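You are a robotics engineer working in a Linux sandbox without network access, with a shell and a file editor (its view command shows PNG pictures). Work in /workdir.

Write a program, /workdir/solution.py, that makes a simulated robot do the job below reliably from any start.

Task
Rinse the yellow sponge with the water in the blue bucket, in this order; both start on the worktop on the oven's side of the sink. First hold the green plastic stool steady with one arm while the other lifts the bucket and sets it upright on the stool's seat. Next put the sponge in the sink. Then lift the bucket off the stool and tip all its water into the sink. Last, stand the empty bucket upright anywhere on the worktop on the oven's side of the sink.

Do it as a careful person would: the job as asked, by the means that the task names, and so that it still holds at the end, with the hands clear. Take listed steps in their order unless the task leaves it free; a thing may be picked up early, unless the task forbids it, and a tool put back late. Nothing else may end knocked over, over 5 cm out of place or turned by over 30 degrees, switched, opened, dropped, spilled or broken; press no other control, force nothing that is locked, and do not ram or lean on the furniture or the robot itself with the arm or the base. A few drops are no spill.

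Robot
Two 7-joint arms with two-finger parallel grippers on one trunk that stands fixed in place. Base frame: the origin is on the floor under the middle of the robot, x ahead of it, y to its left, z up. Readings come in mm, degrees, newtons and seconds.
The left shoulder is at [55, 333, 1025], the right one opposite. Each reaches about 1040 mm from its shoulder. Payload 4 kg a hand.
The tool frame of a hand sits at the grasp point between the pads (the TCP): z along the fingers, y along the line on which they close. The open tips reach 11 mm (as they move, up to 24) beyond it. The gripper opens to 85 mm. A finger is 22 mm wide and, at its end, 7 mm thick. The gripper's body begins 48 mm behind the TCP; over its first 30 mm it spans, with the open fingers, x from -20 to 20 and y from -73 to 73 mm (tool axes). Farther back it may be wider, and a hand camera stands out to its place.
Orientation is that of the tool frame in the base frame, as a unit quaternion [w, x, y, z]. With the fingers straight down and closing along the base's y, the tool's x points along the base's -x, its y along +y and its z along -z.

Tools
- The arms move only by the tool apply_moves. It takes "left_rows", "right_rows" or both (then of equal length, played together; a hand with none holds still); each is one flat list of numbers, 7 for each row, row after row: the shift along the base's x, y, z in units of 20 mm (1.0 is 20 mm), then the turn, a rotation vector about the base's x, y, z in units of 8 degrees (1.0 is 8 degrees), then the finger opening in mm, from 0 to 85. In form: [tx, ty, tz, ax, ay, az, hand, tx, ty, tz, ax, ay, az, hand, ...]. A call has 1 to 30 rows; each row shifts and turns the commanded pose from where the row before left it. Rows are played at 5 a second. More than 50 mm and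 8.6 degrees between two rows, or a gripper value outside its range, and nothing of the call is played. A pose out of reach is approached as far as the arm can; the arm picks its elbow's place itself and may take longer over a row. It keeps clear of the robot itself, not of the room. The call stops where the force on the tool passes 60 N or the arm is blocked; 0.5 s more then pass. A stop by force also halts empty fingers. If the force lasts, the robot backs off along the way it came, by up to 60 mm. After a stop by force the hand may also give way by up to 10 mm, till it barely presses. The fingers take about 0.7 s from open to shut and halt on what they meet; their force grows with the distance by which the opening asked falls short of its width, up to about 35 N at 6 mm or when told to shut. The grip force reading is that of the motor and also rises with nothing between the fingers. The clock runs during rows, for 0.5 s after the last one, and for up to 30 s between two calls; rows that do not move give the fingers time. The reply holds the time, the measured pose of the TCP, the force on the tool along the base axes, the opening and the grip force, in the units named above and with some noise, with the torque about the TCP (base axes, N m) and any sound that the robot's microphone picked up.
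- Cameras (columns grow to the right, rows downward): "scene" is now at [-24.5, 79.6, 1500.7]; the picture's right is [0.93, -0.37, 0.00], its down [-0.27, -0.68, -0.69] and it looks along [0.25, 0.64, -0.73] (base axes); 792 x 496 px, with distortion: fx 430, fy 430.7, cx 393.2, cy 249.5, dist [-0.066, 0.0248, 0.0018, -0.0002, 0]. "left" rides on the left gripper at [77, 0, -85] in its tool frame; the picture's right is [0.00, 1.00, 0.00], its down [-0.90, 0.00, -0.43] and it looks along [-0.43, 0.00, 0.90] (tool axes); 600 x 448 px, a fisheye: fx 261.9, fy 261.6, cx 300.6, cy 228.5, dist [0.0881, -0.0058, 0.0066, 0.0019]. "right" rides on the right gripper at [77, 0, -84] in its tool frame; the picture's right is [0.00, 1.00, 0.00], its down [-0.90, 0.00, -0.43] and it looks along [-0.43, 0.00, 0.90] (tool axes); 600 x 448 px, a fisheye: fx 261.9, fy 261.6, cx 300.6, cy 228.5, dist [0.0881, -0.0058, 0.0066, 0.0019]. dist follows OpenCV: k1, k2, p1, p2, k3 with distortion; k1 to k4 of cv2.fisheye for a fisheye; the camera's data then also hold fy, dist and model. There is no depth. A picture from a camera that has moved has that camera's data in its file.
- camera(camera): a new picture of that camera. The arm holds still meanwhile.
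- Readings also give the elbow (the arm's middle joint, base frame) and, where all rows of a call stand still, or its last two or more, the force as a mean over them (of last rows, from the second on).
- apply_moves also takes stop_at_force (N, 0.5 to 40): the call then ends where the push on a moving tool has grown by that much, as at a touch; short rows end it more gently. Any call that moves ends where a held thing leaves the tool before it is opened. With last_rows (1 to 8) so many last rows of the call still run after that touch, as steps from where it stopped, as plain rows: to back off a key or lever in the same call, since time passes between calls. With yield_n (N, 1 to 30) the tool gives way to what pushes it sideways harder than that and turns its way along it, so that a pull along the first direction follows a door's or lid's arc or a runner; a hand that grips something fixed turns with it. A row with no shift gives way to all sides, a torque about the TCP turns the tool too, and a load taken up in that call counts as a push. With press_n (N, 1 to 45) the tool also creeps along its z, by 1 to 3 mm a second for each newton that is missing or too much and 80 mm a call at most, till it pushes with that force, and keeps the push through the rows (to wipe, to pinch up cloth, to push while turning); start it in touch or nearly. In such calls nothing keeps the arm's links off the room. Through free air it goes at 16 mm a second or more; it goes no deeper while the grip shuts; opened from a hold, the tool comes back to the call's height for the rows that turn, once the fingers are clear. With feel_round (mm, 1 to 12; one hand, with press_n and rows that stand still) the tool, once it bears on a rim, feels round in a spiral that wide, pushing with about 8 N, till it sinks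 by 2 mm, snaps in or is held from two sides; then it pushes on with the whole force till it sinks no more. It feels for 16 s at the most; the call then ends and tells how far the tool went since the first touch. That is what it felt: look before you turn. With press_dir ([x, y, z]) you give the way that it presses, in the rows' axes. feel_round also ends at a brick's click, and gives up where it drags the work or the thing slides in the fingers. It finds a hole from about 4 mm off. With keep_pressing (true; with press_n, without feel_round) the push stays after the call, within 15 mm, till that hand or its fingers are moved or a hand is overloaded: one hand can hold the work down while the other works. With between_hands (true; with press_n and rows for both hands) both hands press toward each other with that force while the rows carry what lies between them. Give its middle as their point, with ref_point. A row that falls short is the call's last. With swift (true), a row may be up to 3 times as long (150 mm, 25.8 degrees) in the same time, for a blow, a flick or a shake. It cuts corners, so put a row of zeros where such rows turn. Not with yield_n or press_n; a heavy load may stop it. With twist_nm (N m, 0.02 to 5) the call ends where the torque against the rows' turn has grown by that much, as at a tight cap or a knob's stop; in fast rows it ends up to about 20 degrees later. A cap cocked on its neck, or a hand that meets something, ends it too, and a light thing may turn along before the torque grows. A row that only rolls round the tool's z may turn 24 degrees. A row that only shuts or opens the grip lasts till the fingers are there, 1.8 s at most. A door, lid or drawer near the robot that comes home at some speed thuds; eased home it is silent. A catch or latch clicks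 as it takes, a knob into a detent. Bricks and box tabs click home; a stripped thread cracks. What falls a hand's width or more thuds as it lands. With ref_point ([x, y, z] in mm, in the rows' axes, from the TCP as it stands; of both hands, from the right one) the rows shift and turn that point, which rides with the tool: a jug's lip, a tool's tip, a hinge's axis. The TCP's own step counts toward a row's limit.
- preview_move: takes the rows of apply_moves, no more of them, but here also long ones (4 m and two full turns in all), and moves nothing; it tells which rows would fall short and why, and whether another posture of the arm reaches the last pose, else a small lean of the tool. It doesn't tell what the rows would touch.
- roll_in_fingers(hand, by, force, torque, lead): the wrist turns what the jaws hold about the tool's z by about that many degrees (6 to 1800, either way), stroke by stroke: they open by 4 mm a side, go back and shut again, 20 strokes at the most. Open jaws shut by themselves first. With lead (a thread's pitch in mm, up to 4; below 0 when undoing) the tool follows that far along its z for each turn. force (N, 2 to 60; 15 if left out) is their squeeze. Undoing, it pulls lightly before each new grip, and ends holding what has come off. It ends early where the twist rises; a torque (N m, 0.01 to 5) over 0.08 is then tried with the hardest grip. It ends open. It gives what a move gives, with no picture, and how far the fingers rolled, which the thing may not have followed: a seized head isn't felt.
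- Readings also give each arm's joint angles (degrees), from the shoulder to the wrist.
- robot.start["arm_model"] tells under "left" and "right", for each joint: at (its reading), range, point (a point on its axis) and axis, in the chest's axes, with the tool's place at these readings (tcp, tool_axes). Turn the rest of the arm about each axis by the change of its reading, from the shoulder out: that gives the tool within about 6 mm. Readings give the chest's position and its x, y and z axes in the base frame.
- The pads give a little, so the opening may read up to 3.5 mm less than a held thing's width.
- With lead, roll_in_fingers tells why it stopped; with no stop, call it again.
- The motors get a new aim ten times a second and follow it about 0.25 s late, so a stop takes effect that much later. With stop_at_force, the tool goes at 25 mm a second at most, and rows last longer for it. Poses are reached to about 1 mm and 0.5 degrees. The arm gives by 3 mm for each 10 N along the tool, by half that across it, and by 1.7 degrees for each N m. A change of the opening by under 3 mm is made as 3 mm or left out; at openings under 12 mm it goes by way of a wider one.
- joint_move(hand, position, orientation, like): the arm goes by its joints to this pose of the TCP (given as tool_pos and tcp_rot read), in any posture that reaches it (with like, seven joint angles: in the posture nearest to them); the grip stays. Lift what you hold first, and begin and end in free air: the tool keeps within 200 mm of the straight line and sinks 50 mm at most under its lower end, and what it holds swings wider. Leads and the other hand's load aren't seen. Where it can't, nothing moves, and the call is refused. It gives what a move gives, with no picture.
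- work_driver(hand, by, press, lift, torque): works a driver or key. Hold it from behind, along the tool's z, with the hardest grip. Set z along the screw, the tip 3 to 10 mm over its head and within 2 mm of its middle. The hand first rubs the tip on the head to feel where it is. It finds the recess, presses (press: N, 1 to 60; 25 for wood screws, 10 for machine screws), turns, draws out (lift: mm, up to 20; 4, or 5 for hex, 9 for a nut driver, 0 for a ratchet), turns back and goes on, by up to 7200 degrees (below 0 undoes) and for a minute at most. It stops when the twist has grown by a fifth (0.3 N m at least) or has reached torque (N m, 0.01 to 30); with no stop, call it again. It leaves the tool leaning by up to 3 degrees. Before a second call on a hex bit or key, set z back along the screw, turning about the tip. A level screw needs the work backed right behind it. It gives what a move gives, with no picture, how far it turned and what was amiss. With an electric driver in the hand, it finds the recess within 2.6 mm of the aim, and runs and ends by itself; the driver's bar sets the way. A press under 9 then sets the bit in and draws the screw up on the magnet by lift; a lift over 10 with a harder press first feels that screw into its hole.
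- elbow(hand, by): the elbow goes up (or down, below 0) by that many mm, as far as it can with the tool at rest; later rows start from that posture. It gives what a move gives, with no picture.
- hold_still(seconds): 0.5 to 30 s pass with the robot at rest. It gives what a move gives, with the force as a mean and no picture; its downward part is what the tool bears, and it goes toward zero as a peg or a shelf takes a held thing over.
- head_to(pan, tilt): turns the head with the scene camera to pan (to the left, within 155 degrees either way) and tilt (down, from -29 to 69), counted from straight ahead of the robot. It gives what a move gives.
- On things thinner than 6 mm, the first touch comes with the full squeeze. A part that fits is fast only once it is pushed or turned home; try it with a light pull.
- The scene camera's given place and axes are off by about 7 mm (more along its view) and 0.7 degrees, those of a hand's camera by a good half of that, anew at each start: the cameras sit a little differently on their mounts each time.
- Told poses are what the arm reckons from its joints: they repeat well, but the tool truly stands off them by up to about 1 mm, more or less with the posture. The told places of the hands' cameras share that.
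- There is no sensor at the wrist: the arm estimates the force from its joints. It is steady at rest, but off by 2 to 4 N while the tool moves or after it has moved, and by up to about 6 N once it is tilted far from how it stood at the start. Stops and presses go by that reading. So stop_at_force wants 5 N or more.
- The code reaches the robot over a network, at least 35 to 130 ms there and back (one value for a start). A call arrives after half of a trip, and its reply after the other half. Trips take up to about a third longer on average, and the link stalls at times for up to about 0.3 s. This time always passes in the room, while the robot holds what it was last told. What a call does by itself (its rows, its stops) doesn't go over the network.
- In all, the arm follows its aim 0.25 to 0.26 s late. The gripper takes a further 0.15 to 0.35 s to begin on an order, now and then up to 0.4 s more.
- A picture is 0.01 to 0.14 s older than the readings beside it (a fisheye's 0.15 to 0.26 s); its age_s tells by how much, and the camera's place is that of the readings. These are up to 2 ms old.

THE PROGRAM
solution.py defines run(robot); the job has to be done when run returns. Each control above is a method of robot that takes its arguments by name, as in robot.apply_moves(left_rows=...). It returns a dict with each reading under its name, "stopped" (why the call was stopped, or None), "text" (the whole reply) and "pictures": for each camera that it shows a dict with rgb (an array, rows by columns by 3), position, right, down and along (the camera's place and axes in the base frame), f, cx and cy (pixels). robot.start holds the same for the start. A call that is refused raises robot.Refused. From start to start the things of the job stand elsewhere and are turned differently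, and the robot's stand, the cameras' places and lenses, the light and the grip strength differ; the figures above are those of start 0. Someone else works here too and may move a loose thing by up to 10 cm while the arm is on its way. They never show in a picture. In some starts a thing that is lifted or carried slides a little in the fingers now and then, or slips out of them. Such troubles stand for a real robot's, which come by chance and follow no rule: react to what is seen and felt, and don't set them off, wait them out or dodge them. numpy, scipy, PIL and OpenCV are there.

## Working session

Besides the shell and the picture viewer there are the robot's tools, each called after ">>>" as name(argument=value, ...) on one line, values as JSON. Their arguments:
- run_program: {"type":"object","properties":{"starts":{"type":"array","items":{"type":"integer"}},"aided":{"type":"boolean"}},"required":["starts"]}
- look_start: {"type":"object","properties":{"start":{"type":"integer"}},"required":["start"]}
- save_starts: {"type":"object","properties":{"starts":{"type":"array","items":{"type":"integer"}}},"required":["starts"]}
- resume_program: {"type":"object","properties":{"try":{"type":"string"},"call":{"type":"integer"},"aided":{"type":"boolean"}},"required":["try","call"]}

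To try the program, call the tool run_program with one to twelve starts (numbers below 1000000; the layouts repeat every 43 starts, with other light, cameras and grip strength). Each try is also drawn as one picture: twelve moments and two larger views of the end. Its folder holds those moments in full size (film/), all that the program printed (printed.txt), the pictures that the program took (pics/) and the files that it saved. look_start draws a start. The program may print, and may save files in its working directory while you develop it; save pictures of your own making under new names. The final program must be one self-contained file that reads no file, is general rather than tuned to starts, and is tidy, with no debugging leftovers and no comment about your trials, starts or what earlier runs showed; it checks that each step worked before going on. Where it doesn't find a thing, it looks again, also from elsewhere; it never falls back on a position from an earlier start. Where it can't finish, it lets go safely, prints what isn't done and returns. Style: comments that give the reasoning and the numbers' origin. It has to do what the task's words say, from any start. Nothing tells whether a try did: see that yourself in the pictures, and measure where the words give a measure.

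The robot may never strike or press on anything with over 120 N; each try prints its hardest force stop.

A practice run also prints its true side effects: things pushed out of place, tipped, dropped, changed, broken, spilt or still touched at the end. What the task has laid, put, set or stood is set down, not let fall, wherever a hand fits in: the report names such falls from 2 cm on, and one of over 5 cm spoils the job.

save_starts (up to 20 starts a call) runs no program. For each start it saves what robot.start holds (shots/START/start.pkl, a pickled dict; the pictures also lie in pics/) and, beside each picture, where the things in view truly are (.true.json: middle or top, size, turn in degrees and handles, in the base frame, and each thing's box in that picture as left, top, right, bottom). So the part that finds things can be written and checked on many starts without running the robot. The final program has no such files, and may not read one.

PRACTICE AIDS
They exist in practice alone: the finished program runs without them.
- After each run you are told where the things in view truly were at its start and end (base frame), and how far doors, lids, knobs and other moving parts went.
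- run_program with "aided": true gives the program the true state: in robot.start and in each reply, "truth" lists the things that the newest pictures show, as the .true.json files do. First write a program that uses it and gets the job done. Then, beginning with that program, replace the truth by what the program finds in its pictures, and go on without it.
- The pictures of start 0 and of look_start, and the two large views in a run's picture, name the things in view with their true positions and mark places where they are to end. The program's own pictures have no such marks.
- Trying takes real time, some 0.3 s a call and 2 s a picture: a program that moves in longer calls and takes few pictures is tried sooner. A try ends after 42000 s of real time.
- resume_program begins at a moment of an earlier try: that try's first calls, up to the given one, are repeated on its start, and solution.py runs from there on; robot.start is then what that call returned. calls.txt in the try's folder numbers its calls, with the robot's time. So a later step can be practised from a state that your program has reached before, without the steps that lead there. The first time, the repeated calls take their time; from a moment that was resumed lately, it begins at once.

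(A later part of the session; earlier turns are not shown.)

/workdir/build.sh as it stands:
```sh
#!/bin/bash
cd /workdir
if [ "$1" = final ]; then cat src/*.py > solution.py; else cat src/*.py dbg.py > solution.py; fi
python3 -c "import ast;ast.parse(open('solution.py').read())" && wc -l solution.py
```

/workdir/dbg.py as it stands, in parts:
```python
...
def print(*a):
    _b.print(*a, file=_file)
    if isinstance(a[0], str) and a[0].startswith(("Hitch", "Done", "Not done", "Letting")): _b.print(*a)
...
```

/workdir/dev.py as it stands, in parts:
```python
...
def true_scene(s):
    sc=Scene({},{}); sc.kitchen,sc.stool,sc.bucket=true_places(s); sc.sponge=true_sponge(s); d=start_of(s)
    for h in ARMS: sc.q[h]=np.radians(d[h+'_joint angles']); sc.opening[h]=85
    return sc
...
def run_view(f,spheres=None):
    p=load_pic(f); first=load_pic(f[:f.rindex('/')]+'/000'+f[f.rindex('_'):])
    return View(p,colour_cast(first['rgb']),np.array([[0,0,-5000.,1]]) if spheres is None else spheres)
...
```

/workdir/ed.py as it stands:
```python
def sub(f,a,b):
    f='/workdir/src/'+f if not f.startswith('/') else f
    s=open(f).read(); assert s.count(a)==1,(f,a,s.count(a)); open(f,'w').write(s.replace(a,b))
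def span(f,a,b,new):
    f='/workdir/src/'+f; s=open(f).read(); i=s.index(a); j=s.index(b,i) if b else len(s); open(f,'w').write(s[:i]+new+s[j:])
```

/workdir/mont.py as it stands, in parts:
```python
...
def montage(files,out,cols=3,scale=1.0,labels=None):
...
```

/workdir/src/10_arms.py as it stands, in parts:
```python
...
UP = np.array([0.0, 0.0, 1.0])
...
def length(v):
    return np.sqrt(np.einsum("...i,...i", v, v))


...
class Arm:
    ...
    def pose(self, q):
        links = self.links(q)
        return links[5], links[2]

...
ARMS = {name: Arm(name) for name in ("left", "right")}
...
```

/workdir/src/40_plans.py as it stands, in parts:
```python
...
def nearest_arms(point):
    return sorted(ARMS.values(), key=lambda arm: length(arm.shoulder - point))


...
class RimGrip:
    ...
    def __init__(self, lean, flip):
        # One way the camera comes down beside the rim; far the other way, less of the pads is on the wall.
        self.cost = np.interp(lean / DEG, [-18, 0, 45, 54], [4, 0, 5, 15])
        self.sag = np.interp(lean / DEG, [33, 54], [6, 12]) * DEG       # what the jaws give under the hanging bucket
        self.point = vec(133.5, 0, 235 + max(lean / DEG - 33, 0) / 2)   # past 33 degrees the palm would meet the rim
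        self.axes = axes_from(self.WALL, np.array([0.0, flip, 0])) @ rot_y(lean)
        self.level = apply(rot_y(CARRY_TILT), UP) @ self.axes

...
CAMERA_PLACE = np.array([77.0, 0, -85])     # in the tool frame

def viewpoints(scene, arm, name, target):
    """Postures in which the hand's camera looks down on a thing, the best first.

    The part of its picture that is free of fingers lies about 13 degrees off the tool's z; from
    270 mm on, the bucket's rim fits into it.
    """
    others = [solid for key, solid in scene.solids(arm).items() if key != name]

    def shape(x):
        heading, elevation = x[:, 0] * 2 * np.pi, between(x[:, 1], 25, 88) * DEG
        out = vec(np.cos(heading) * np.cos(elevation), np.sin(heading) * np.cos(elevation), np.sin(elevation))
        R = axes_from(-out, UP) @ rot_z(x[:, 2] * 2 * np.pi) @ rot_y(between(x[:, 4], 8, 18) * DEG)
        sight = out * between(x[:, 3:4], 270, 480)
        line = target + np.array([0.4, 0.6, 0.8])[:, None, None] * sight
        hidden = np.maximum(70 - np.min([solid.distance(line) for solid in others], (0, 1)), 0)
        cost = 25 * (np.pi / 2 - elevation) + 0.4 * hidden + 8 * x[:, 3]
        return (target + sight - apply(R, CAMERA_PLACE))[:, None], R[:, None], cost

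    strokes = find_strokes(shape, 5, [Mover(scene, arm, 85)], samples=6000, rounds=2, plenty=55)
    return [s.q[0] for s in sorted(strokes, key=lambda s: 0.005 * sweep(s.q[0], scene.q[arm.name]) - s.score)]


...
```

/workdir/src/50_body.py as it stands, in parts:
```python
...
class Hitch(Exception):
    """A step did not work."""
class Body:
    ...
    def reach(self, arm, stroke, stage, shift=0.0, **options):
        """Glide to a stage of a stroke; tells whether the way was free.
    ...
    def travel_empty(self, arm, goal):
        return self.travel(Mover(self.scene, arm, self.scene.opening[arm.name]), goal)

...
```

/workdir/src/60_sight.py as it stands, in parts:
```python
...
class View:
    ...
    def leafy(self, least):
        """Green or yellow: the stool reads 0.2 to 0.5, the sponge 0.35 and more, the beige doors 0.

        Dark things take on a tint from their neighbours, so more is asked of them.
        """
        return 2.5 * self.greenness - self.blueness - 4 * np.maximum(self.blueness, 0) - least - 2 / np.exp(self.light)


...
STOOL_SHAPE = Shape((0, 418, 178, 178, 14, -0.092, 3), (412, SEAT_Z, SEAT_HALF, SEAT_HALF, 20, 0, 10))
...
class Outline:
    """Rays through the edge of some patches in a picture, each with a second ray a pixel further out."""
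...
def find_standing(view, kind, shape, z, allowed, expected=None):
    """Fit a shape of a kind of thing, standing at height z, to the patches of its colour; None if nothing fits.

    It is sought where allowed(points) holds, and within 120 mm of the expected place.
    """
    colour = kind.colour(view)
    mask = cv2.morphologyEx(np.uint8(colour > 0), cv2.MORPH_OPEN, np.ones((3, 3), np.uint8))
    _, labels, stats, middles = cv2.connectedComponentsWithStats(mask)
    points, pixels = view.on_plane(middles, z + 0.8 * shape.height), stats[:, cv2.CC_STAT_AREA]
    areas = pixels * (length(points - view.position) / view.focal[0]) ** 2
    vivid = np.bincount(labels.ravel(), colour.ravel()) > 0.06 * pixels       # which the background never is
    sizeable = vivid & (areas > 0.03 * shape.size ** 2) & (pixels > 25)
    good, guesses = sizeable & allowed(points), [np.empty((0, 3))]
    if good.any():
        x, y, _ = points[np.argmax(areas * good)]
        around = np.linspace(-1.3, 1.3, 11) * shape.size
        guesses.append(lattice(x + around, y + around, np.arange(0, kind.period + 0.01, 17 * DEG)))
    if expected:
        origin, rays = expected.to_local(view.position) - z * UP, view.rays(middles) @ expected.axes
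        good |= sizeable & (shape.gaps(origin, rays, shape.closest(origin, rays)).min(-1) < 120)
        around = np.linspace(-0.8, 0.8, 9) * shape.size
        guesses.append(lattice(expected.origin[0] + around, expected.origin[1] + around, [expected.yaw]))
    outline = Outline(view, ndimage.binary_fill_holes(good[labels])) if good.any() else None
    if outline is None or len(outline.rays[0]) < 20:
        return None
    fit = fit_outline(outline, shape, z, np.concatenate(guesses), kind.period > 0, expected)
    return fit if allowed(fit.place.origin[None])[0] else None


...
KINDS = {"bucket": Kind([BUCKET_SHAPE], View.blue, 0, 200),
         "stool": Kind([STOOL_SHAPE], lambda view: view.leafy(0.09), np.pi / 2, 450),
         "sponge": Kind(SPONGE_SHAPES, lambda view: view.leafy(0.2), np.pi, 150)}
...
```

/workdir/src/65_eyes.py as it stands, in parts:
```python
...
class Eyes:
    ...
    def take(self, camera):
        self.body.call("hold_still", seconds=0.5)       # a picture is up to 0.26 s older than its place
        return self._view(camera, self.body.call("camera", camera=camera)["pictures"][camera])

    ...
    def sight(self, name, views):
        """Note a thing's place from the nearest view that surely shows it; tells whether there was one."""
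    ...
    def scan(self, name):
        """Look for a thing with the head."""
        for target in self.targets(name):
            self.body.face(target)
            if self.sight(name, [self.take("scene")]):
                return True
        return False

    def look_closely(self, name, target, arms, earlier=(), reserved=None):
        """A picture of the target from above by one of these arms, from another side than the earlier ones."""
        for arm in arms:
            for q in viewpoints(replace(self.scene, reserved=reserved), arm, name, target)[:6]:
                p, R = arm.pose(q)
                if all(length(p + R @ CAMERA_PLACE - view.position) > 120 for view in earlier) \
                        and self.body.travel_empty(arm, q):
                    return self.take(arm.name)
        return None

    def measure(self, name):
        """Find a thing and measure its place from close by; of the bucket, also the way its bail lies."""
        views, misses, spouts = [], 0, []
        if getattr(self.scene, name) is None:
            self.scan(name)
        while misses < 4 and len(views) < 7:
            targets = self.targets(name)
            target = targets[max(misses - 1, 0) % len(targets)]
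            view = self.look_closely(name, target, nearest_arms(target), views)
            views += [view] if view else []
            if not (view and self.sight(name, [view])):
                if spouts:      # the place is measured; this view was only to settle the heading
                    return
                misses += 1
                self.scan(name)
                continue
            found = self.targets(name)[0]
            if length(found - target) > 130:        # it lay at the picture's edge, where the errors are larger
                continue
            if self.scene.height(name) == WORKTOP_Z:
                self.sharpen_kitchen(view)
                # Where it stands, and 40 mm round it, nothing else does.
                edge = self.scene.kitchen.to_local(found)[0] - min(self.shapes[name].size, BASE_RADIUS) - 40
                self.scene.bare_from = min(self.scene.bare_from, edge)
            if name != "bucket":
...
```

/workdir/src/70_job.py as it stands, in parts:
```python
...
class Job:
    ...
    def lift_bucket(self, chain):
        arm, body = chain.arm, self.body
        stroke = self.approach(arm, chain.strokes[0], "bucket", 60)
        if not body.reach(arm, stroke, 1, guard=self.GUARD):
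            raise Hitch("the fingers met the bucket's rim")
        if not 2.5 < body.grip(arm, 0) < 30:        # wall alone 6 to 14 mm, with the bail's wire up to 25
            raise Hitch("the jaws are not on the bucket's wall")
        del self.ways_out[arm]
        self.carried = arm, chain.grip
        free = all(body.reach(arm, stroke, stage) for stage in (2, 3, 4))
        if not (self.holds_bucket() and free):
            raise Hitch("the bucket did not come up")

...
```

```bash
cd /workdir && ls runs/023_start75 runs/023_start75/pics | head -80; cut -c1-220 runs/023_start75/log.txt | head -120
```

```text
runs/023_start75:
calls.txt
film
film.png
log.txt
pics
printed.txt
solution.py

runs/023_start75/pics:
000_left.json
000_left.png
000_right.json
000_right.png
000_scene.json
000_scene.png
004_left.json
004_left.png
010_left.json
010_left.png
014_scene.json
014_scene.png
017_scene.json
017_scene.png
022_left.json
022_left.png
025_scene.json
025_scene.png
029_left.json
029_left.png
032_scene.json
032_scene.png
038_left.json
038_left.png
045_left.json
045_left.png
048_scene.json
048_scene.png
055_right.json
055_right.png
063_left.json
063_left.png
074_left.json
074_left.png
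104_left.json
104_left.png
107_scene.json
107_scene.png
110_scene.json
110_scene.png
114_left.json
114_left.png
118_left.json
118_left.png
123_left.json
123_left.png
128_left.json
128_left.png
132_left.json
132_left.png
144_left.json
144_left.png
149_left.json
149_left.png
156_left.json
156_left.png
214_left.json
214_left.png
   #0 sight bucket hand True [243, 741] y0 910.0 [h265 seen 181 stray 0.00 firm 4] [h265 seen 439 stray 0.00 firm 154]
   #0 sight stool hand True [560, 324] y89 0.0 [h450 seen 766 stray 0.00 firm 136] [h450 seen 898 stray 0.00 firm 174] [h450 seen 1000 stray 0.00 firm 174]
   kitchen [625, 795] 0.4 None
   bucket [243, 741] y0 stool [560, 324] y89
   #3 sight bucket hand True [239, 733] y0 err [1, -4] -6 910.0 [h265 seen 727 stray 0.00 firm 249]
   kitchen [628, 794] -0.0 ('err', [6, 1])
   heading 5 lead 7.1
  10.0 #3 measured bucket [239, 733] y5 err [1, -4] 0 | b [238, 737, 1042] y6 t0 st [558, 320] -1
   #8 sight stool hand False [561, 323] y89 err [3, 3] 0 0.0 [h450 seen 1150 stray 0.29 firm 133]
   #11 sight stool head True [557, 315] y89 err [-1, -5] 0 0.0 [h450 seen 923 stray 0.00 firm 219]
   #14 sight stool head True [556, 315] y89 err [-2, -5] 0 0.0 [h450 seen 932 stray 0.00 firm 212]
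   #18 sight stool hand True [562, 330] y91 err [4, 10] 2 0.0 [h450 seen 607 stray 0.00 firm 54]
   #21 sight stool head True [557, 314] y90 err [-1, -6] 1 0.0 [h450 seen 815 stray 0.00 firm 190]
   #24 sight stool hand False [550, 317] y90 err [-8, -3] 1 0.0 [h450 seen 411 stray 0.00 firm 28]
   #27 sight stool head True [556, 315] y89 err [-2, -5] 0 0.0 [h450 seen 915 stray 0.00 firm 210]
Hitch: the stool was not found.
  51.5 #27 == let_go | b [238, 737, 1042] y6 t0 st [558, 320] -1
   #32 sight bucket hand True [237, 731] y5 err [-1, -6] 0 910.0 [h265 seen 763 stray 0.00 firm 200]
   kitchen [626, 791] -0.0 ('err', [4, -2])
   heading 5 lead 5.7
  60.7 #32 measured bucket [237, 731] y5 err [-1, -6] 0 | b [238, 737, 1042] y6 t0 st [558, 320] -1
   #37 sight stool hand False [561, 320] y89 err [3, 0] 0 0.0 [h450 seen 1126 stray 0.19 firm 160]
   #40 sight stool head True [556, 315] y89 err [-2, -5] 0 0.0 [h450 seen 898 stray 0.00 firm 204]
   #45 sight stool hand True [559, 323] y89 err [1, 3] 0 0.0 [h450 seen 1088 stray 0.11 firm 141]
  92.7 #45 measured stool [559, 323] y89 err [1, 3] 0 | b [238, 737, 1042] y6 t0 st [558, 320] -1
   PLAN hold 5s ('right', 'leg', 32, 'ease 24', 'left sc 20 rooms [40, 40] scores [39, 25] grip 5')
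   #51 recheck stool [561, 319] y89 err [3, -1] 0 [h450 seen 1234 stray 0.00 firm 138]
 119.1 #52  reach 2 14 free off [-1, 0, -1] F [2.3, -2.2, 1.9] w 85.3 q [36, 120, -4, 40, -104, 34, -26] | b [238, 737, 1042] y6 t0 st [558, 320] -1
 121.4 #53  grip 0 F [1.6, -3.2, 3.2] w 53.7 q [36, 120, -4, 40, -103, 35, -27] | b [238, 737, 1042] y6 t0 st [559, 319] -1
 121.4 #53 == hold_stool | b [238, 737, 1042] y6 t0 st [559, 319] -1
   #59 recheck bucket [239, 729] y5 err [1, -8] 0 [h265 seen 582 stray 0.00 firm 121]
 136.6 #60  reach 0  free off [0, 0, 1] F [1.7, 0.3, 2.5] w 60.5 q [5, 13, 123, 87, -37, 80, 41] | b [238, 737, 1042] y6 t0 st [559, 320] -1 sp [273, 950, 926]
 140.7 #61  reach 1 14 free off [0, 1, -1] F [1.0, 0.1, 4.8] w 60.5 q [7, 14, 122, 103, -41, 66, 49] | b [238, 737, 1042] y6 t0 st [559, 320] -1 sp [273, 950, 926]
 142.9 #62  grip 0 F [2.2, 2.5, 4.4] w 13.5 q [7, 15, 122, 103, -41, 66, 49] | b [238, 729, 1043] y3 t0 st [559, 320] -1 sp [273, 950, 926]
 144.8 #63  reach 2  free off [0, 0, -2] F [1.4, -1.3, -7.9] w 13.5 q [14, 31, 129, 96, -40, 73, 43] | b [277, 718, 1063] y2 t14 st [559, 320] -1 sp [273, 950, 926]
 146.6 #64  reach 3  free off [0, 1, -1] F [-1.3, -1.2, -7.4] w 13.5 q [16, 44, 129, 87, -36, 79, 35] | b [319, 707, 1075] y1 t28 st [559, 321] -1 sp [273, 950, 926]
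 148.2 #65  reach 4  free off [-1, 0, 0] F [0.4, 0.6, -11.1] w 14.3 q [14, 41, 130, 76, -35, 86, 33] | b [311, 709, 1125] y-1 t31 st [559, 321] -1 sp [273, 950, 926]
 149.4 #66  weight 11.6 F [0.6, 0.5, -11.6] w 14.3 q [14, 41, 129, 76, -35, 87, 33] | b [311, 708, 1125] y-1 t31 st [559, 321] -1 sp [273, 950, 926]
 149.4 #66 == lift_bucket | b [311, 708, 1125] y-1 t31 st [559, 321] -1 sp [273, 950, 926]
   carry route 5 stops, rooms min [159, 58, 48] ends [175, 58, 74] [181, 62, 75] 0s
 163.3 #71  weight 9.5 F [1.3, -1.4, -9.5] w 12.7 q [40, 71, 49, 54, -11, 89, -78] | b [657, 253, 662] y5 t32 st [560, 320] -1 sp [273, 950, 926]
 166.4 #72  reach 3 7 TOUCH off [1, 1, -4] F [-0.9, -1.0, -2.6] w 12.7 q [40, 74, 48, 56, -13, 83, -80] | b [663, 251, 616] y5 t30 st [560, 320] -1 sp [273, 950, 926]
 171.3 #73  reach 2 18 free off [-1, 0, -1] F [1.7, -1.3, -9.6] w 12.4 q [56, 64, 50, 97, -16, 48, -85] | b [598, 264, 607] y7 t17 st [559, 319] -2 sp [273, 950, 926]
 176.1 #74  reach 1 18 free off [0, 0, 3] F [2.3, 2.4, -3.3] w 8.9 q [62, 64, 40, 126, -29, 6, -90] | b [549, 272, 583] y10 t0 st [559, 318] -2 sp [273, 950, 926]
 177.3 #75  reach 1 14 TOUCH off [0, 0, 3] F [-0.4, 1.5, -4.1] w 8.4 q [63, 65, 41, 126, -30, 8, -91] | b [548, 272, 583] y10 t0 st [559, 318] -2 sp [273, 950, 926]
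 181.4 #77  reach 0  free off [0, 0, 0] F [-0.1, -0.1, -1.3] w 59.7 q [70, 54, 53, 128, -24, 19, -87] | b [547, 271, 582] y9 t0 st [558, 317] -2 sp [273, 950, 926]
 183.0 #78 == set_bucket_down | b [547, 271, 582] y9 t0 st [558, 317] -2 sp [273, 950, 926]
 187.2 #80  reach 0  free off [0, -1, 1] F [0.9, -1.5, 2.1] w 85.3 q [26, 106, -5, 70, -114, 40, -2] | b [547, 271, 582] y9 t0 st [558, 317] -2 sp [273, 950, 926]
   #83 sight bucket hand True [540, 268] y168 err [-7, -3] 159 450.0 [h265 seen 780 stray 0.00 firm 277]
   heading 10 lead 8.0
 194.2 #83 measured bucket [540, 268] y10 err [-7, -3] 0 | b [547, 271, 582] y9 t0 st [558, 317] -2
   #86 sight sponge head False None 910.0 [h32 seen 251 stray 0.00 firm 10] [h65 seen 136 stray 0.00 firm 13] [h95 seen 67 stray 0.00 firm 4]
   #89 sight sponge head False None 910.0 [h32 seen 264 stray 0.00 firm 11] [h65 seen 139 stray 0.00 firm 13] [h95 seen 78 stray 0.00 firm 3]
   #93 sight sponge hand True [277, 948] y14 err [4, -2] 910.0 [h32 seen 339 stray 0.00 firm 53] [h65 seen 97 stray 0.00 firm 5] [h95 seen 138 stray 0.00 firm 13]
   #96 sight sponge hand True [274, 945] y14 err [1, -5] 910.0 [h32 seen 245 stray 0.00 firm 41] [h65 seen 0 stray 0.60 firm 0] [h95 seen 35 stray 0.03 firm 0]
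   kitchen [625, 791] 0.0 ('err', [3, -2])
 211.7 #96 measured sponge [274, 945] y14 err [1, -5] | b [547, 271, 582] y9 t0 st [558, 317] -2 sp [273, 950, 926]
   PLAN pour 8s left sc 26 rooms [40, 40, 40] scores [39, 33, 39] grip 5
   PLAN sponge 0s left sc 38 rooms [40, 40] scores [40, 40] grip (0, [0, 0, 26])
   #100 recheck sponge [276, 953] y14 err [3, 3] [h32 seen 297 stray 0.00 firm 46]
 232.4 #101  reach 0  free off [0, -1, 1] F [-0.1, -2.1, 2.0] w 80.5 q [-71, 58, 2, 17, -2, 106, -124] | b [547, 271, 582] y9 t0 st [558, 317] -2 sp [273, 950, 926]
 236.7 #102  reach 1 14 free off [0, 1, -2] F [1.6, -1.2, 4.4] w 80.5 q [-71, 56, 0, 38, 0, 87, -124] | b [547, 271, 582] y9 t0 st [558, 317] -2 sp [273, 950, 926]
 239.2 #103  grip 44 F [2.3, -1.8, 5.6] w 45.9 q [-71, 55, 0, 38, 0, 87, -124] | b [547, 271, 582] y9 t0 st [558, 317] -2 sp [272, 953, 926]
 240.4 #105 yellow 0.109 F [2.4, -2.0, 5.3] w 45.9 q [-71, 55, 0, 38, 0, 87, -124] | b [547, 271, 582] y9 t0 st [558, 317] -2 sp [272, 953, 926]
 242.2 #106  reach 2  free off [0, 0, -3] F [2.5, -1.0, 2.0] w 45.6 q [-71, 57, 1, 23, -1, 101, -124] | b [547, 271, 582] y9 t0 st [558, 317] -2 sp [272, 952, 989]
 243.3 #108 yellow 0.104 F [2.5, -1.2, 2.6] w 45.6 q [-71, 57, 1, 23, -1, 101, -124] | b [547, 271, 582] y9 t0 st [558, 317] -2 sp [272, 952, 989]
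 252.6 #111  reach 1 14 free off [0, 1, 0] F [-0.7, -1.5, 3.4] w 45.6 q [-45, 54, 0, 53, 0, 74, -83] | b [547, 271, 582] y9 t0 st [558, 317] -2 sp [514, 785, 859]
 257.6 #112  reach 2 7 free off [0, 1, 1] F [0.6, 0.0, 7.3] w 45.9 q [-44, 61, 1, 59, -1, 60, -83] | b [547, 271, 582] y9 t0 st [558, 317] -2 sp [514, 785, 756]
 262.3 #114  reach 1  free off [-1, -1, -4] F [1.1, 1.4, 1.2] w 79.7 q [-44, 54, 2, 54, -1, 73, -83] | b [547, 271, 582] y9 t0 st [558, 317] -2 sp [514, 784, 756]
 264.6 #115  reach 0  free off [0, 0, 1] F [0.4, 0.1, 0.2] w 79.9 q [-44, 51, 3, 39, -2, 90, -82] | b [547, 271, 582] y9 t0 st [558, 317] -2 sp [514, 784, 756]
   #119 sight sponge hand True [517, 784] y-51 err [3, 0] 740.0 [h32 seen 296 stray 0.00 firm 50] [h65 seen 1 stray 0.35 firm 0] [h95 seen 41 stray 0.05 firm 0]
 269.1 #119 measured sponge [517, 784] y-51 err [3, 0] | b [547, 271, 582] y9 t0 st [558, 317] -2 sp [514, 784, 756]
   #123 sight bucket hand True [549, 271] y10 err [2, 0] 0 450.0 [h265 seen 756 stray 0.00 firm 265]
   heading 10 lead 7.4
 275.1 #123 measured bucket [549, 271] y10 err [2, 0] 0 | b [547, 271, 582] y9 t0 st [558, 317] -2 sp [514, 784, 756]
   PLAN pour 9s left sc 25 rooms [39, 40, 40] scores [37, 33, 39] grip 5
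   #129 recheck bucket [547, 262] y10 err [0, -9] 0 [h265 seen 578 stray 0.00 firm 127]
 297.6 #130  reach 0  free off [0, 1, 1] F [1.5, -0.4, 3.7] w 60.5 q [81, 72, 77, 130, -66, 39, -44] | b [547, 271, 582] y9 t0 st [558, 317] -2 sp [514, 784, 756]
 301.7 #131  reach 1 14 free off [1, -1, 0] F [-1.4, -0.2, 2.6] w 60.5 q [77, 82, 65, 126, -80, 34, -42] | b [547, 271, 582] y9 t0 st [558, 317] -2 sp [514, 784, 756]
 303.5 #132  grip 0 F [0.4, 0.5, 4.6] w 7.3 q [77, 81, 66, 126, -81, 34, -42] | b [546, 264, 582] y7 t0 st [558, 317] -2 sp [514, 784, 756]
 305.4 #133  reach 2  free off [-1, 0, -2] F [1.4, 0.4, -1.1] w 7.3 q [69, 81, 75, 103, -51, 58, -56] | b [582, 256, 603] y6 t14 st [558, 317] -2 sp [514, 784, 756]
 307.2 #134  reach 3  free off [-1, 1, 0] F [0.8, 0.6, -0.4] w 7.3 q [53, 83, 76, 68, -38, 84, -62] | b [622, 247, 616] y4 t30 st [558, 317] -2 sp [514, 784, 756]
 308.8 #135  reach 4  free off [0, 0, 0] F [1.1, -1.1, -10.7] w 6.8 q [52, 79, 78, 66, -35, 90, -60] | b [605, 249, 661] y2 t36 st [558, 317] -2 sp [514, 784, 756]
 310.0 #136  weight 9.2 F [0.3, -2.4, -9.2] w 6.8 q [52, 79, 78, 66, -36, 90, -60] | b [606, 248, 661] y2 t35 st [558, 317] -2 sp [514, 784, 756]
 310.0 #136 == lift_bucket | b [606, 248, 661] y2 t35 st [558, 317] -2 sp [514, 784, 756]
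   carry route 5 stops, rooms min [122, 38, 53] ends [122, 59, 69] [182, 38, 75] 0s
 321.4 #141  weight 8.5 F [1.4, -0.2, -8.5] w 7.3 q [15, 27, 122, 83, -24, 71, 38] | b [204, 761, 1101] y-3 t34 st [558, 317] -2 sp [514, 784, 756]
 324.9 #143  weight 10.5 F [2.0, -1.7, -10.5] w 6.8 q [12, 31, 98, 76, 0, 67, 16] | b [243, 806, 1102] y-6 t51 st [558, 317] -2 sp [514, 784, 756]
 327.8 #145  weight 9.7 F [2.1, -0.4, -9.7] w 6.8 q [2, 40, 80, 66, 15, 70, 6] | b [274, 854, 1104] y-8 t64 st [558, 317] -2 sp [514, 784, 756]
 329.9 #146  weight 8.7 F [1.1, -3.9, -8.7] w 6.8 q [2, 40, 80, 66, 15, 70, 6] | b [274, 852, 1104] y-9 t64 st [558, 317] -2 sp [514, 784, 756]
 332.0 #147  weight 7.0 F [2.2, -0.3, -7.0] w 6.8 q [1, 40, 79, 64, 15, 71, 7] | b [275, 850, 1104] y-8 t64 st [558, 317] -2 sp [514, 784, 756]
 334.1 #148  weight 12.5 F [0.4, -0.3, -12.5] w 6.8 q [1, 40, 80, 65, 15, 71, 7] | b [274, 852, 1104] y-8 t64 st [558, 317] -2 sp [514, 784, 756]
 336.8 #150  weight 8.3 F [3.0, -3.6, -8.3] w 6.8 q [2, 46, 74, 65, 27, 73, 2] | b [270, 849, 1111] y-12 t78 st [558, 317] -2 sp [514, 784, 756]
 338.9 #151  weight 7.2 F [3.1, -3.4, -7.2] w 6.8 q [2, 46, 74, 65, 27, 73, 2] | b [269, 849, 1111] y-12 t78 st [558, 317] -2 sp [514, 784, 756]
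 341.0 #152  weight 6.5 F [3.2, -3.3, -6.5] w 6.8 q [2, 46, 74, 65, 27, 73, 2] | b [269, 849, 1112] y-12 t79 st [558, 317] -2 sp [514, 784, 756]
 343.1 #153  weight 6.1 F [3.4, -3.5, -6.1] w 6.8 q [2, 46, 74, 65, 27, 73, 2] | b [269, 849, 1112] y-13 t79 st [558, 317] -2 sp [514, 784, 756]
 345.2 #154  weight 6.0 F [3.1, -3.4, -6.0] w 6.8 q [2, 46, 74, 65, 27, 73, 2] | b [269, 849, 1112] y-13 t79 st [558, 317] -2 sp [514, 784, 756]
 347.8 #156  weight 2.2 F [2.6, -0.6, -2.2] w 6.8 q [1, 57, 70, 58, 34, 81, 1] | b [302, 837, 1113] y-17 t93 st [558, 317] -2 sp [514, 784, 756]
 349.9 #157  weight 2.3 F [2.7, -0.7, -2.3] w 6.8 q [1, 57, 70, 58, 34, 81, 1] | b [302, 837, 1113] y-17 t93 st [558, 317] -2 sp [514, 784, 756]
      REFUSED joint_move it found no way there; nothing moved
 355.1 #159  weight 2.1 F [0.8, -0.4, -2.1] w 6.8 q [-8, 72, 68, 24, 36, 102, 14] | b [391, 810, 1124] y-21 t106 st [558, 317] -2 sp [514, 784, 756]
 357.3 #160  weight 2.1 F [0.8, -0.4, -2.1] w 6.8 q [-8, 72, 68, 24, 36, 102, 14] | b [392, 810, 1124] y-21 t106 st [558, 317] -2 sp [514, 784, 756]
 367.4 #166  weight 3.0 F [3.4, -1.1, -3.0] w 6.8 q [16, 27, 123, 84, -24, 70, 38] | b [211, 761, 1104] y-2 t32 st [558, 317] -2 sp [514, 784, 756]
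 368.7 #167  weight 3.0 F [3.5, -1.3, -3.0] w 6.8 q [16, 27, 123, 84, -24, 70, 38] | b [211, 761, 1104] y-2 t32 st [558, 317] -2 sp [514, 784, 756]
 368.7 #167 == pour | b [211, 761, 1104] y-2 t32 st [558, 317] -2 sp [514, 784, 756]
   carry route 4 stops, rooms min [183, 38, 72] ends [183, 39, 73] [186, 59, 75] 0s
 374.9 #171  weight 3.5 F [-0.1, -2.9, -3.5] w 6.8 q [16, 14, 84, 71, 14, 79, -7] | b [287, 758, 1124] y7 t32 st [558, 317] -2 sp [514, 784, 756]
 377.8 #172  reach 3 7 TOUCH off [0, 0, -2] F [1.1, -2.8, -0.8] w 6.8 q [21, 13, 87, 81, 16, 71, -12] | b [288, 757, 1076] y7 t32 st [558, 317] -2 sp [514, 784, 756]
 382.6 #173  reach 2 18 free off [0, 0, 0] F [1.6, -2.2, -0.7] w 6.8 q [45, 8, 131, 92, -2, 60, 7] | b [230, 769, 1066] y9 t17 st [558, 317] -2 sp [514, 784, 756]
 387.3 #174  reach 1 18 free off [1, 0, 3] F [3.8, -0.9, 6.8] w 7.3 q [39, 1, 146, 98, -24, 58, 34] | b [183, 775, 1043] y10 t0 st [558, 317] -2 sp [514, 784, 756]
 388.6 #175  reach 1 14 TOUCH off [0, 1, 3] F [-0.6, -1.8, 2.8] w 6.8 q [38, 1, 146, 98, -25, 58, 34] | b [181, 775, 1043] y10 t0 st [558, 317] -2 sp [514, 784, 756]
 392.4 #177  reach 0  free off [0, 1, 0] F [0.4, 0.2, 0.0] w 59.9 q [35, 0, 144, 82, -22, 72, 28] | b [169, 778, 1042] y10 t0 st [558, 317] -2 sp [514, 784, 756]
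 394.0 #178 == set_bucket_down | b [169, 778, 1042] y10 t0 st [558, 317] -2 sp [514, 784, 756]
   #181 sight bucket hand True [170, 772] y169 err [1, -6] 159 910.0 [h265 seen 814 stray 0.00 firm 298]
   kitchen [625, 791] 0.0 ('err', [3, -2])
   heading 10 lead 7.0
 397.7 #181 measured bucket [170, 772] y10 err [1, -6] 0 | b [169, 778, 1042] y10 t0 st [558, 317] -2 sp [514, 784, 756]
Done.
```

```bash
cd /workdir && cat mont.py | head -30; cat dev.py; python3 mont.py /tmp/m.png runs/023_start75/pics/010_left.png runs/023_start75/pics/022_left.png runs/023_start75/pics/029_left.png runs/023_start75/pics/045_left.png
```

```text
import sys, cv2, numpy as np
def montage(files,out,cols=3,scale=1.0,labels=None):
    ims=[]
    for i,f in enumerate(files):
        im=cv2.imread(f) if isinstance(f,str) else f
        if scale!=1: im=cv2.resize(im,None,fx=scale,fy=scale,interpolation=cv2.INTER_AREA if scale<1 else cv2.INTER_CUBIC)
        im=im.copy()
        cv2.putText(im,labels[i] if labels else (f[-40:] if isinstance(f,str) else str(i)),(5,15),0,0.5,(0,255,255),1)
        ims.append(im)
    h=max(i.shape[0] for i in ims); w=max(i.shape[1] for i in ims)
    rows=(len(ims)+cols-1)//cols
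    M=np.zeros((rows*h,cols*w,3),np.uint8)
    for k,im in enumerate(ims):
        M[k//cols*h:k//cols*h+im.shape[0],k%cols*w:k%cols*w+im.shape[1]]=im
    cv2.imwrite(out,M)
if __name__=='__main__':
    montage(sys.argv[4:],sys.argv[1],int(sys.argv[2]),float(sys.argv[3]))
import glob,pickle,time,json
for f in sorted(glob.glob('/workdir/src/*.py')): exec(compile(open(f).read(),f,'exec'))
from geo import truth
np.set_printoptions(precision=0,suppress=True,linewidth=170)
def true_places(s):
    T=truth(s); s%=43
    if 'sink bowl inside' in T: k=T['sink bowl inside']; K=Place(*k['top'][:2],k['yaw']*DEG)
    else: K={7:Place(772,793,0),28:Place(893,-372,-np.pi/2)}[s]
    st=T['plastic stool']; b=T['bucket']
    return K,Place(*st['centre'][:2],st['yaw']*DEG),Place(*b['centre'][:2],(b['yaw']-90)*DEG)
FAM={s:'B' for s in (1,5,8,13,15,21,27,31,37)}|{s:'C' for s in (2,4,28,30,41)}|{29:'E'}|{s:'D' for s in (9,10,16,18,20,23,24,35,38,42)}
fam=lambda s:FAM.get(s%43,'A')
def true_sponge(s):
    t=truth(s).get('sponge')
    if not t: return None
    c=np.array(t['corners'])[:,:2]; e=[c[1]-c[0],c[2]-c[1]]; e=max(e,key=lambda v:v@v)
    return Place(*t['centre'][:2],np.arctan2(e[1],e[0]))
def start_of(s): return pickle.load(open(f'/workdir/shots/{s}/start.pkl','rb'))
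def true_scene(s):
    sc=Scene({},{}); sc.kitchen,sc.stool,sc.bucket=true_places(s); sc.sponge=true_sponge(s); d=start_of(s)
    for h in ARMS: sc.q[h]=np.radians(d[h+'_joint angles']); sc.opening[h]=85
    return sc
def why(m,q):
    c,r=m.spheres(q); p,R=m.arm.pose(q)
    out={'joint':(round(float(joint_room(q)*m.MM_PER_RADIAN)),int(np.minimum(q-Q_LOW,Q_HIGH-q).argmin())+1),'reach':(round(3*(735-float(length(p-HAND*R[:,2]-m.arm.shoulder)))),0)}
    for n,s in m.solids.items():
        g=s.distance(c)-r
        if n in m.near: g[HAND_PART]+=m.near[n]; g[FINGER_PART]=np.inf
        out[n]=(round(float(g.min())),int(g.argmin()))
    return 'room %d '%m.room(q)+' '.join('%s:%d@%d'%(k,*v) for k,v in sorted(out.items(),key=lambda kv:kv[1][0])[:3])
def load_pic(f):
    p=json.load(open(f[:-4]+'.json')); p['rgb']=cv2.imread(f)[:,:,::-1].copy(); return p
def run_view(f,spheres=None):
    p=load_pic(f); first=load_pic(f[:f.rindex('/')]+'/000'+f[f.rindex('_'):])
    return View(p,colour_cast(first['rgb']),np.array([[0,0,-5000.,1]]) if spheres is None else spheres)
def overlay(f,v,shape,base,B,col=(0,255,255),im=None):
    im=cv2.imread(f) if im is None else im
    px=np.moveaxis(np.mgrid[:v.size[1],:v.size[0]][::-1],0,-1).astype(float)
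    o,r=apply(inverse(B),v.position-base),v.rays(px)@B; m=np.uint8(shape.gaps(o,r,shape.closest(o,r)).min(-1)<0)
    im[(m>0)&(cv2.erode(m,np.ones((3,3),np.uint8))==0)]=col; return imTraceback (most recent call last):
  File "/workdir/mont.py", line 17, in <module>
    montage(sys.argv[4:],sys.argv[1],int(sys.argv[2]),float(sys.argv[3]))
                                     ~~~^^^^^^^^^^^^^
ValueError: invalid literal for int() with base 10: 'runs/023_start75/pics/010_left.png'
```

```bash
cd /workdir && cat > t39.py <<'E'
from dev import *
from mont import montage
ims=[]
for n in ('010','022','029','045'):
    f=f'runs/023_start75/pics/{n}_left.png'; v=run_view(f); im=cv2.imread(f); c=v.leafy(0.09)
    o=im.copy(); o[c>0]=(0,0,255); o[c>0.06]=(0,255,0); ims+=[im,o]
montage(ims,'/tmp/m.png',4,0.7)
E
python3 t39.py
```

```text
(no output)
```

View /tmp/m.png

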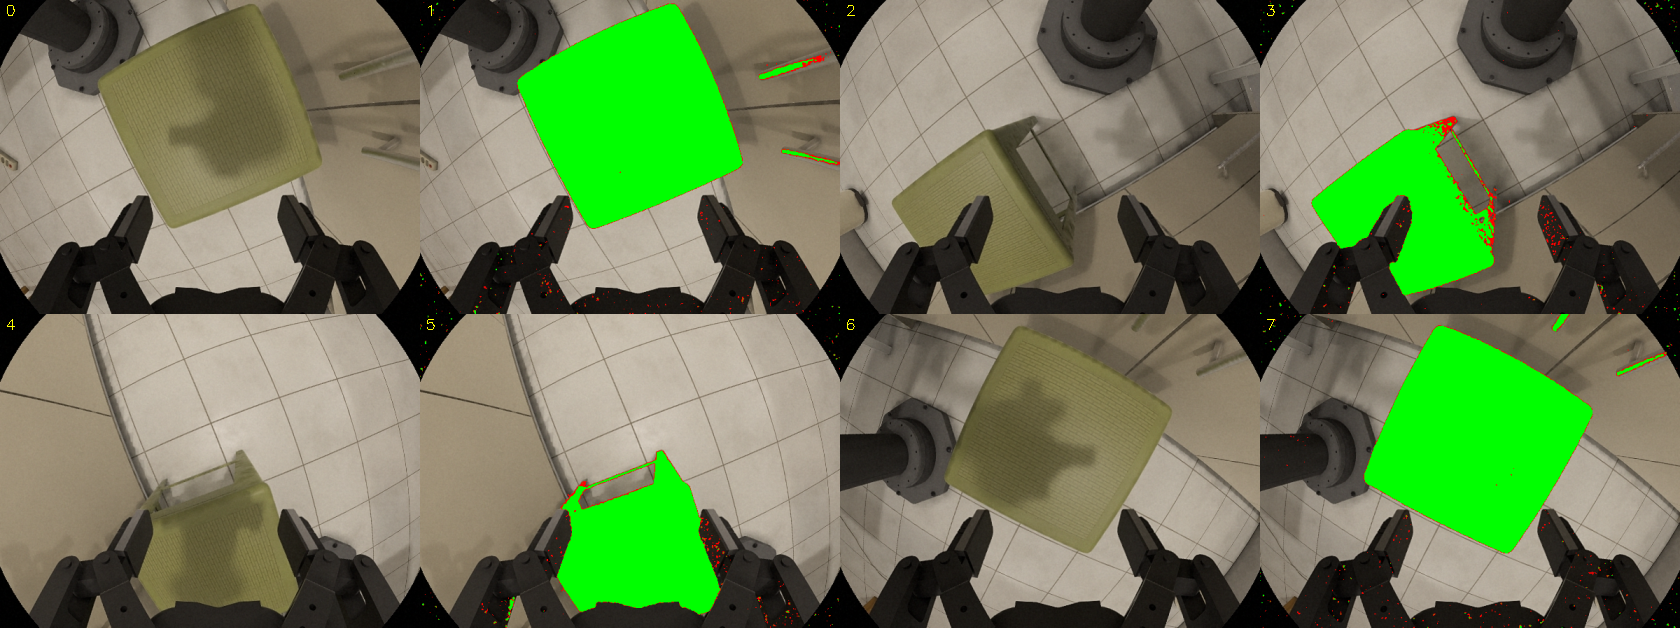

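```bash
cd /workdir && export OMP_NUM_THREADS=1 && cat ed.py && grep -h "Hitch" runs/02*/log.txt | sort | uniq -c && cat t29.py && (time python3 t29.py bucket stool sponge > /tmp/before29.txt; tail -30 /tmp/before29.txt)
```

```text
def sub(f,a,b):
    f='/workdir/src/'+f if not f.startswith('/') else f
    s=open(f).read(); assert s.count(a)==1,(f,a,s.count(a)); open(f,'w').write(s.replace(a,b))
def span(f,a,b,new):
    f='/workdir/src/'+f; s=open(f).read(); i=s.index(a); j=s.index(b,i) if b else len(s); open(f,'w').write(s[:i]+new+s[j:])
      2 Hitch: no route leads to the bucket's place.
      1 Hitch: no route leads to the bucket.
      2 Hitch: no route leads to the stool.
      1 Hitch: no way was found to hold the stool and bring the bucket.
      1 Hitch: the bucket does not show where it was.
     10 Hitch: the bucket was not found.
      2 Hitch: the jaws are not on the bucket's wall.
      2 Hitch: the left arm was stopped on its way.
      3 Hitch: the right arm was stopped on its way.
      2 Hitch: the sponge does not show where it was.
      6 Hitch: the stool does not show where it was.
      1 Hitch: the stool was not found.
from dev import *
import sys
S=json.load(open('set/index.json')); res={}
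for e in S:
    if e['name'] not in sys.argv[1:]: continue
    v=run_view(e['f']); kind=KINDS[e['name']]; T=Place(e['true'][0],e['true'][1],e['true'][2]*DEG)
    exp=Place(*(T.origin[:2]+[6,-5]),T.yaw)
    fit=find_standing(v,kind,kind.shapes[0],e['z'],lambda p:length((p-T.origin)[:,:2])<400,exp)
    if fit is None: print('none',e); continue
    err=fit.place.gap(T); row=[err,fit.seen,100*fit.stray,fit.firmness,getattr(fit,'swell',0)]
    if e['name']=='bucket' and e['how']=='sight':
        h,lead=likeliest_heading(spout_evidence(v,fit.place.origin+e['z']*UP)); row+=[abs(wrap(h-T.yaw))/DEG,lead]
    res.setdefault((e['name'],e['how']),[]).append(row)
    if '-v' in sys.argv or err>12 or (len(row)>5 and row[5]>25): print(e['f'],e['name'],e['how'],np.round(row,1).tolist(),'elev %d'%(np.arcsin(unit(v.position-T.origin-(e['z']+kind.shapes[0].height)*UP)[2])/DEG))
np.set_printoptions(precision=1)
for k,r in res.items(): r=np.array(r); print(k,len(r),'mean',r.mean(0),'p90 err %.1f'%np.percentile(r[:,0],90),'p10 seen %d'%np.percentile(r[:,1],10), ('lead>2.5: %.2f'%np.mean(r[:,6]>2.5)) if r.shape[1]>5 else '')
set/021_start47/112_right.png sponge recheck [31.1, 96.0, 0.0, 3.6, -2.8] elev 81
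set/021_start47/124_right.png sponge recheck [19.5, 103.0, 0.0, 5.4, -2.8] elev 78
set/021_start48/010_right.png bucket sight [7.6, 674.1, 0.0, 137.1, -3.3, 45.0, 0.3] elev 29
set/021_start56/008_right.png bucket sight [3.5, 704.2, 0.0, 110.1, 0.1, 90.0, 0.1] elev 27
set/021_start56/069_right.png bucket sight [5.5, 756.0, 0.0, 110.3, -1.2, 76.0, 0.4] elev 25
set/021_start56/270_left.png bucket sight [90.5, 102.4, 0.0, 22.5, -1.3, 24.0, 0.0] elev 45
set/021_start70/008_right.png bucket sight [4.8, 645.4, 0.0, 151.6, -4.0, 100.0, 0.1] elev 32
set/021_start70/012_right.png bucket sight [6.1, 702.8, 0.0, 135.0, -3.5, 35.0, 0.4] elev 35
set/021_start70/256_left.png bucket sight [3.6, 497.2, 0.0, 156.3, -0.6, 91.0, 0.5] elev 64
set/021_start70/259_right.png bucket sight [5.3, 544.6, 0.0, 93.5, -3.2, 119.0, 0.5] elev 33
set/021_start74/018_left.png bucket sight [10.6, 136.2, 0.0, 20.2, -7.7, 86.0, 0.0] elev 60
set/021_start80/123_left.png sponge recheck [12.3, 156.6, 0.0, 18.2, -0.7] elev 81
set/021_start80/184_left.png bucket sight [14.4, 316.1, 0.0, 40.4, -4.7, 100.0, 0.0] elev 54
set/021_start84/272_right.png bucket sight [1.5, 497.5, 0.0, 88.8, -2.9, 93.0, 0.2] elev 61
('bucket', 'sight') 98 mean [  5.7 707.8   0.  186.5  -1.6  10.4   4.1] p90 err 7.1 p10 seen 562 lead>2.5: 0.63
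('stool', 'sight') 30 mean [   4.3 1039.7    0.   121.6   -1. ] p90 err 6.0 p10 seen 903 
('stool', 'recheck') 19 mean [   4.9 1033.2    0.   131.6   -0.9] p90 err 7.3 p10 seen 916 
('bucket', 'recheck') 18 mean [  5.7 625.8   0.5 105.2  -1.5] p90 err 7.3 p10 seen 522 
('sponge', 'sight') 22 mean [  4.7 273.9   0.   44.4  -1. ] p90 err 7.0 p10 seen 249 
('sponge', 'recheck') 12 mean [  8.  249.2   0.   35.8  -1.2] p90 err 18.8 p10 seen 108 
real	0m28.415s
user	0m26.987s
sys	0m0.339s
```

```bash
cd /workdir && export OMP_NUM_THREADS=1 && python3 - <<'E'
from ed import *
sub('60_sight.py','''    outline = Outline(view, ndimage.binary_fill_holes(good[labels])) if good.any() else None
''','''    good &= pixels > 0.05 * (pixels * good).max()       # steel handles mirror small bits of it
    outline = Outline(view, ndimage.binary_fill_holes(good[labels])) if good.any() else None
''')
sub('40_plans.py','''def viewpoints(scene, arm, name, target):
    """Postures in which the hand's camera looks down on a thing, the best first.
''','''def viewpoints(scene, arm, name, target, earlier):
    """Postures in which the hand's camera looks down on a thing from elsewhere than in the earlier views, best first.
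''')
sub('40_plans.py','''        cost = 25 * (np.pi / 2 - elevation) + 0.4 * hidden + 8 * x[:, 3]
''','''        alike = sum(np.maximum(150 - length(target + sight - view.position), 0) for view in earlier)
        cost = 25 * (np.pi / 2 - elevation) + 0.4 * (hidden + alike) + 8 * x[:, 3]
''')
span('65_eyes.py','''        for arm in arms:
            for q in viewpoints(''','''    def measure''','''        for arm in arms:
            for q in viewpoints(replace(self.scene, reserved=reserved), arm, name, target, earlier)[:6]:
                if self.body.travel_empty(arm, q):
                    return self.take(arm.name)
        return None

''')
span('65_eyes.py','''        views, misses, spouts = [], 0, []''','''            found = self.targets(name)[0]''','''        views, spouts, lost = [], [], 0
        if getattr(self.scene, name) is None:
            self.scan(name)
        for look in range(7):
            targets = self.targets(name)
            target = targets[max(lost - 1, 0) % len(targets)]
            view = self.look_closely(name, target, nearest_arms(target)[::-1 if look == 3 else 1], views)
            views += [view] if view else []
            if not (view and self.sight(name, [view])):
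                if spouts:      # the place is measured; this view was only to settle the heading
                    return
                lost = 0 if self.scan(name) else lost + 1
                continue
''')
sub('40_plans.py','[-18, 0, 45, 54], [4, 0, 5, 15])','[-18, 0, 33, 45, 54], [4, 0, 3, 11, 20])')
sub('70_job.py','''        if not body.reach(arm, stroke, 1, guard=self.GUARD):
            raise Hitch("the fingers met the bucket's rim")''','''        if not body.reach(arm, stroke, 1, guard=self.GUARD) and length(body.pose(arm)[0] - stroke.p[1]) > 5:
            raise Hitch("the fingers met the bucket's rim")''')
E
python3 t29.py bucket stool sponge | tail -8; cat t2.py; grep -n "not found\|does not show" runs/02[2-4]*/log.txt
```

```text
set/021_start80/184_left.png bucket sight [14.4, 316.1, 0.0, 40.4, -4.7, 100.0, 0.0] elev 54
set/021_start84/272_right.png bucket sight [1.5, 497.5, 0.0, 88.8, -2.9, 93.0, 0.2] elev 61
('bucket', 'sight') 98 mean [  5.7 707.5   0.  186.2  -1.6  10.4   4.1] p90 err 7.1 p10 seen 562 lead>2.5: 0.63
('stool', 'sight') 30 mean [   4.3 1040.     0.   121.4   -1. ] p90 err 6.0 p10 seen 903 
('stool', 'recheck') 19 mean [   4.9 1033.2    0.   131.6   -0.9] p90 err 7.3 p10 seen 916 
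('bucket', 'recheck') 18 mean [  5.6 613.2   0.   93.9  -1.5] p90 err 7.2 p10 seen 522 
('sponge', 'sight') 22 mean [  4.7 273.9   0.   44.4  -1. ] p90 err 7.0 p10 seen 249 
('sponge', 'recheck') 12 mean [  8.  249.2   0.   35.8  -1.2] p90 err 18.8 p10 seen 108 
from dev import *
import sys
def hs(H):
    if not H: return 'NO HOLD'
    h=H[0]; a,b=h.chain.strokes
    return '%s %s sc %d ease %d room %d grip %d rooms %d %d sc %d %d'%(h.arm.name,'press' if h.pressing else 'leg',h.score,h.ease,h.stroke.room,RIM_GRIPS.index(h.chain.grip),a.room,b.room,a.score,b.score)
for s in map(int,sys.argv[1:]):
    sc=true_scene(s); sc.bare_from=min(-610,sc.kitchen.to_local(sc.bucket.origin)[0]-140); t=time.time(); H=stool_holds(sc); print(s,fam(s),hs(H),'%.0fs'%(time.time()-t),flush=True)
    for k in range(2):
        if H and H[0].ease>0: break
        d=next(easing_draws(sc),None)
        if d:
            m=d.stroke.p[3]-d.stroke.p[2]; home=sc.stool; sc.stool=Place(*(home.origin+m)[:2],home.yaw); H=stool_holds(sc); B=stool_draws(sc,home)
            print('   shift',m[:2],d.arm.name,round(d.score),B and round(B[0].score),hs(H),'%.0fs'%(time.time()-t),flush=True)
        elif not H:
            c,r=next(bucket_relays(sc)); a,b=(c.grip.standing(k.p[1],k.R[1]) for k in c.strokes); sc.bucket=Place(*b.origin[:2],sc.bucket.yaw+b.yaw-a.yaw); H=stool_holds(sc)
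            print('   relay',sc.kitchen.to_local(b.origin)[:2],round(c.score),hs(H),'%.0fs'%(time.time()-t),flush=True)
        else: break
    if not H: continue
    c=H[0].chain; a,b=c.strokes; g=c.grip; t=time.time()
    P=g.standing(b.p[1],b.R[1]); P=Place(*P.origin[:2],sc.bucket.yaw+P.yaw-g.standing(a.p[1],a.R[1]).yaw)
    sc.bucket,sc.bucket_z=P,SEAT_Z; aim=sc.kitchen.origin
    for c,r in routed(sc,pour_chains(replace(sc,sponge=None)),alone=True):
        aim=stream_point(c.grip,c.strokes[1]); print('   pour',c.arm.name,'%d grip %d'%(c.score,RIM_GRIPS.index(c.grip)),[round(k.room) for k in c.strokes],[round(k.score) for k in c.strokes],'%.0fs'%(time.time()-t),sc.kitchen.to_local(aim)[:2],end=' | '); break
    else: print('   NO POUR',end=' | ')
    if sc.sponge:
        sc.bare_from=min(sc.bare_from,sc.kitchen.to_local(sc.sponge.origin)[0]-87)
        t=time.time()
        for k in range(3):
            C=sponge_chains(sc,aim)
            if C: c=C[0]; print(c.arm.name,'sponge %d'%c.score,[round(k.room) for k in c.strokes],'miss %d'%length((c.strokes[1].p[-1]-aim)[:2]),end=' ')
            if C and C[0].score>5: break
            D=sponge_drags(sc)
            if not D: print('NO DRAG'); break
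            d=D[0].stroke; m=d.p[2]-d.p[1]; print('DRAG',D[0].arm.name,round(d.room),round(d.score),m[:2],end=' '); sc.sponge=Place(*(sc.sponge.origin+m)[:2],sc.sponge.yaw)
        print('%.0fs'%(time.time()-t),end='')
    print(flush=True)
runs/023_start57/log.txt:126:Hitch: the bucket does not show where it was.
runs/023_start57/log.txt:146:Hitch: the bucket was not found.
runs/023_start75/log.txt:16:Hitch: the stool was not found.
```

```bash
cd /workdir && export OMP_NUM_THREADS=1
./build.sh && python3 - <<'E'
from dev import *
sc=true_scene(32); v=run_view('runs/023_start75/pics/010_left.png'); t=sc.stool.origin+450*UP
for e in ([],[v]):
    Q=viewpoints(sc,ARMS['left'],'stool',t,e)
    print([ (lambda p,R:round(float(length(p+R@CAMERA_PLACE-v.position))))(*ARMS['left'].pose(q)) for q in Q[:6]])
print(find_standing(v,KINDS['stool'],STOOL_SHAPE,0,lambda p:p[:,0]>-1e9,sc.stool)[1:4])
E
(nohup python3 t2.py $(seq 0 42) > /tmp/t2_all.txt 2>&1 &)
```

```text
2224 solution.py
[14, 13, 16, 16, 22, 18]
[152, 151, 150, 154, 151, 153]
(np.float64(1152.4306601160315), np.float64(0.0), np.float64(121.90840139875257))
```

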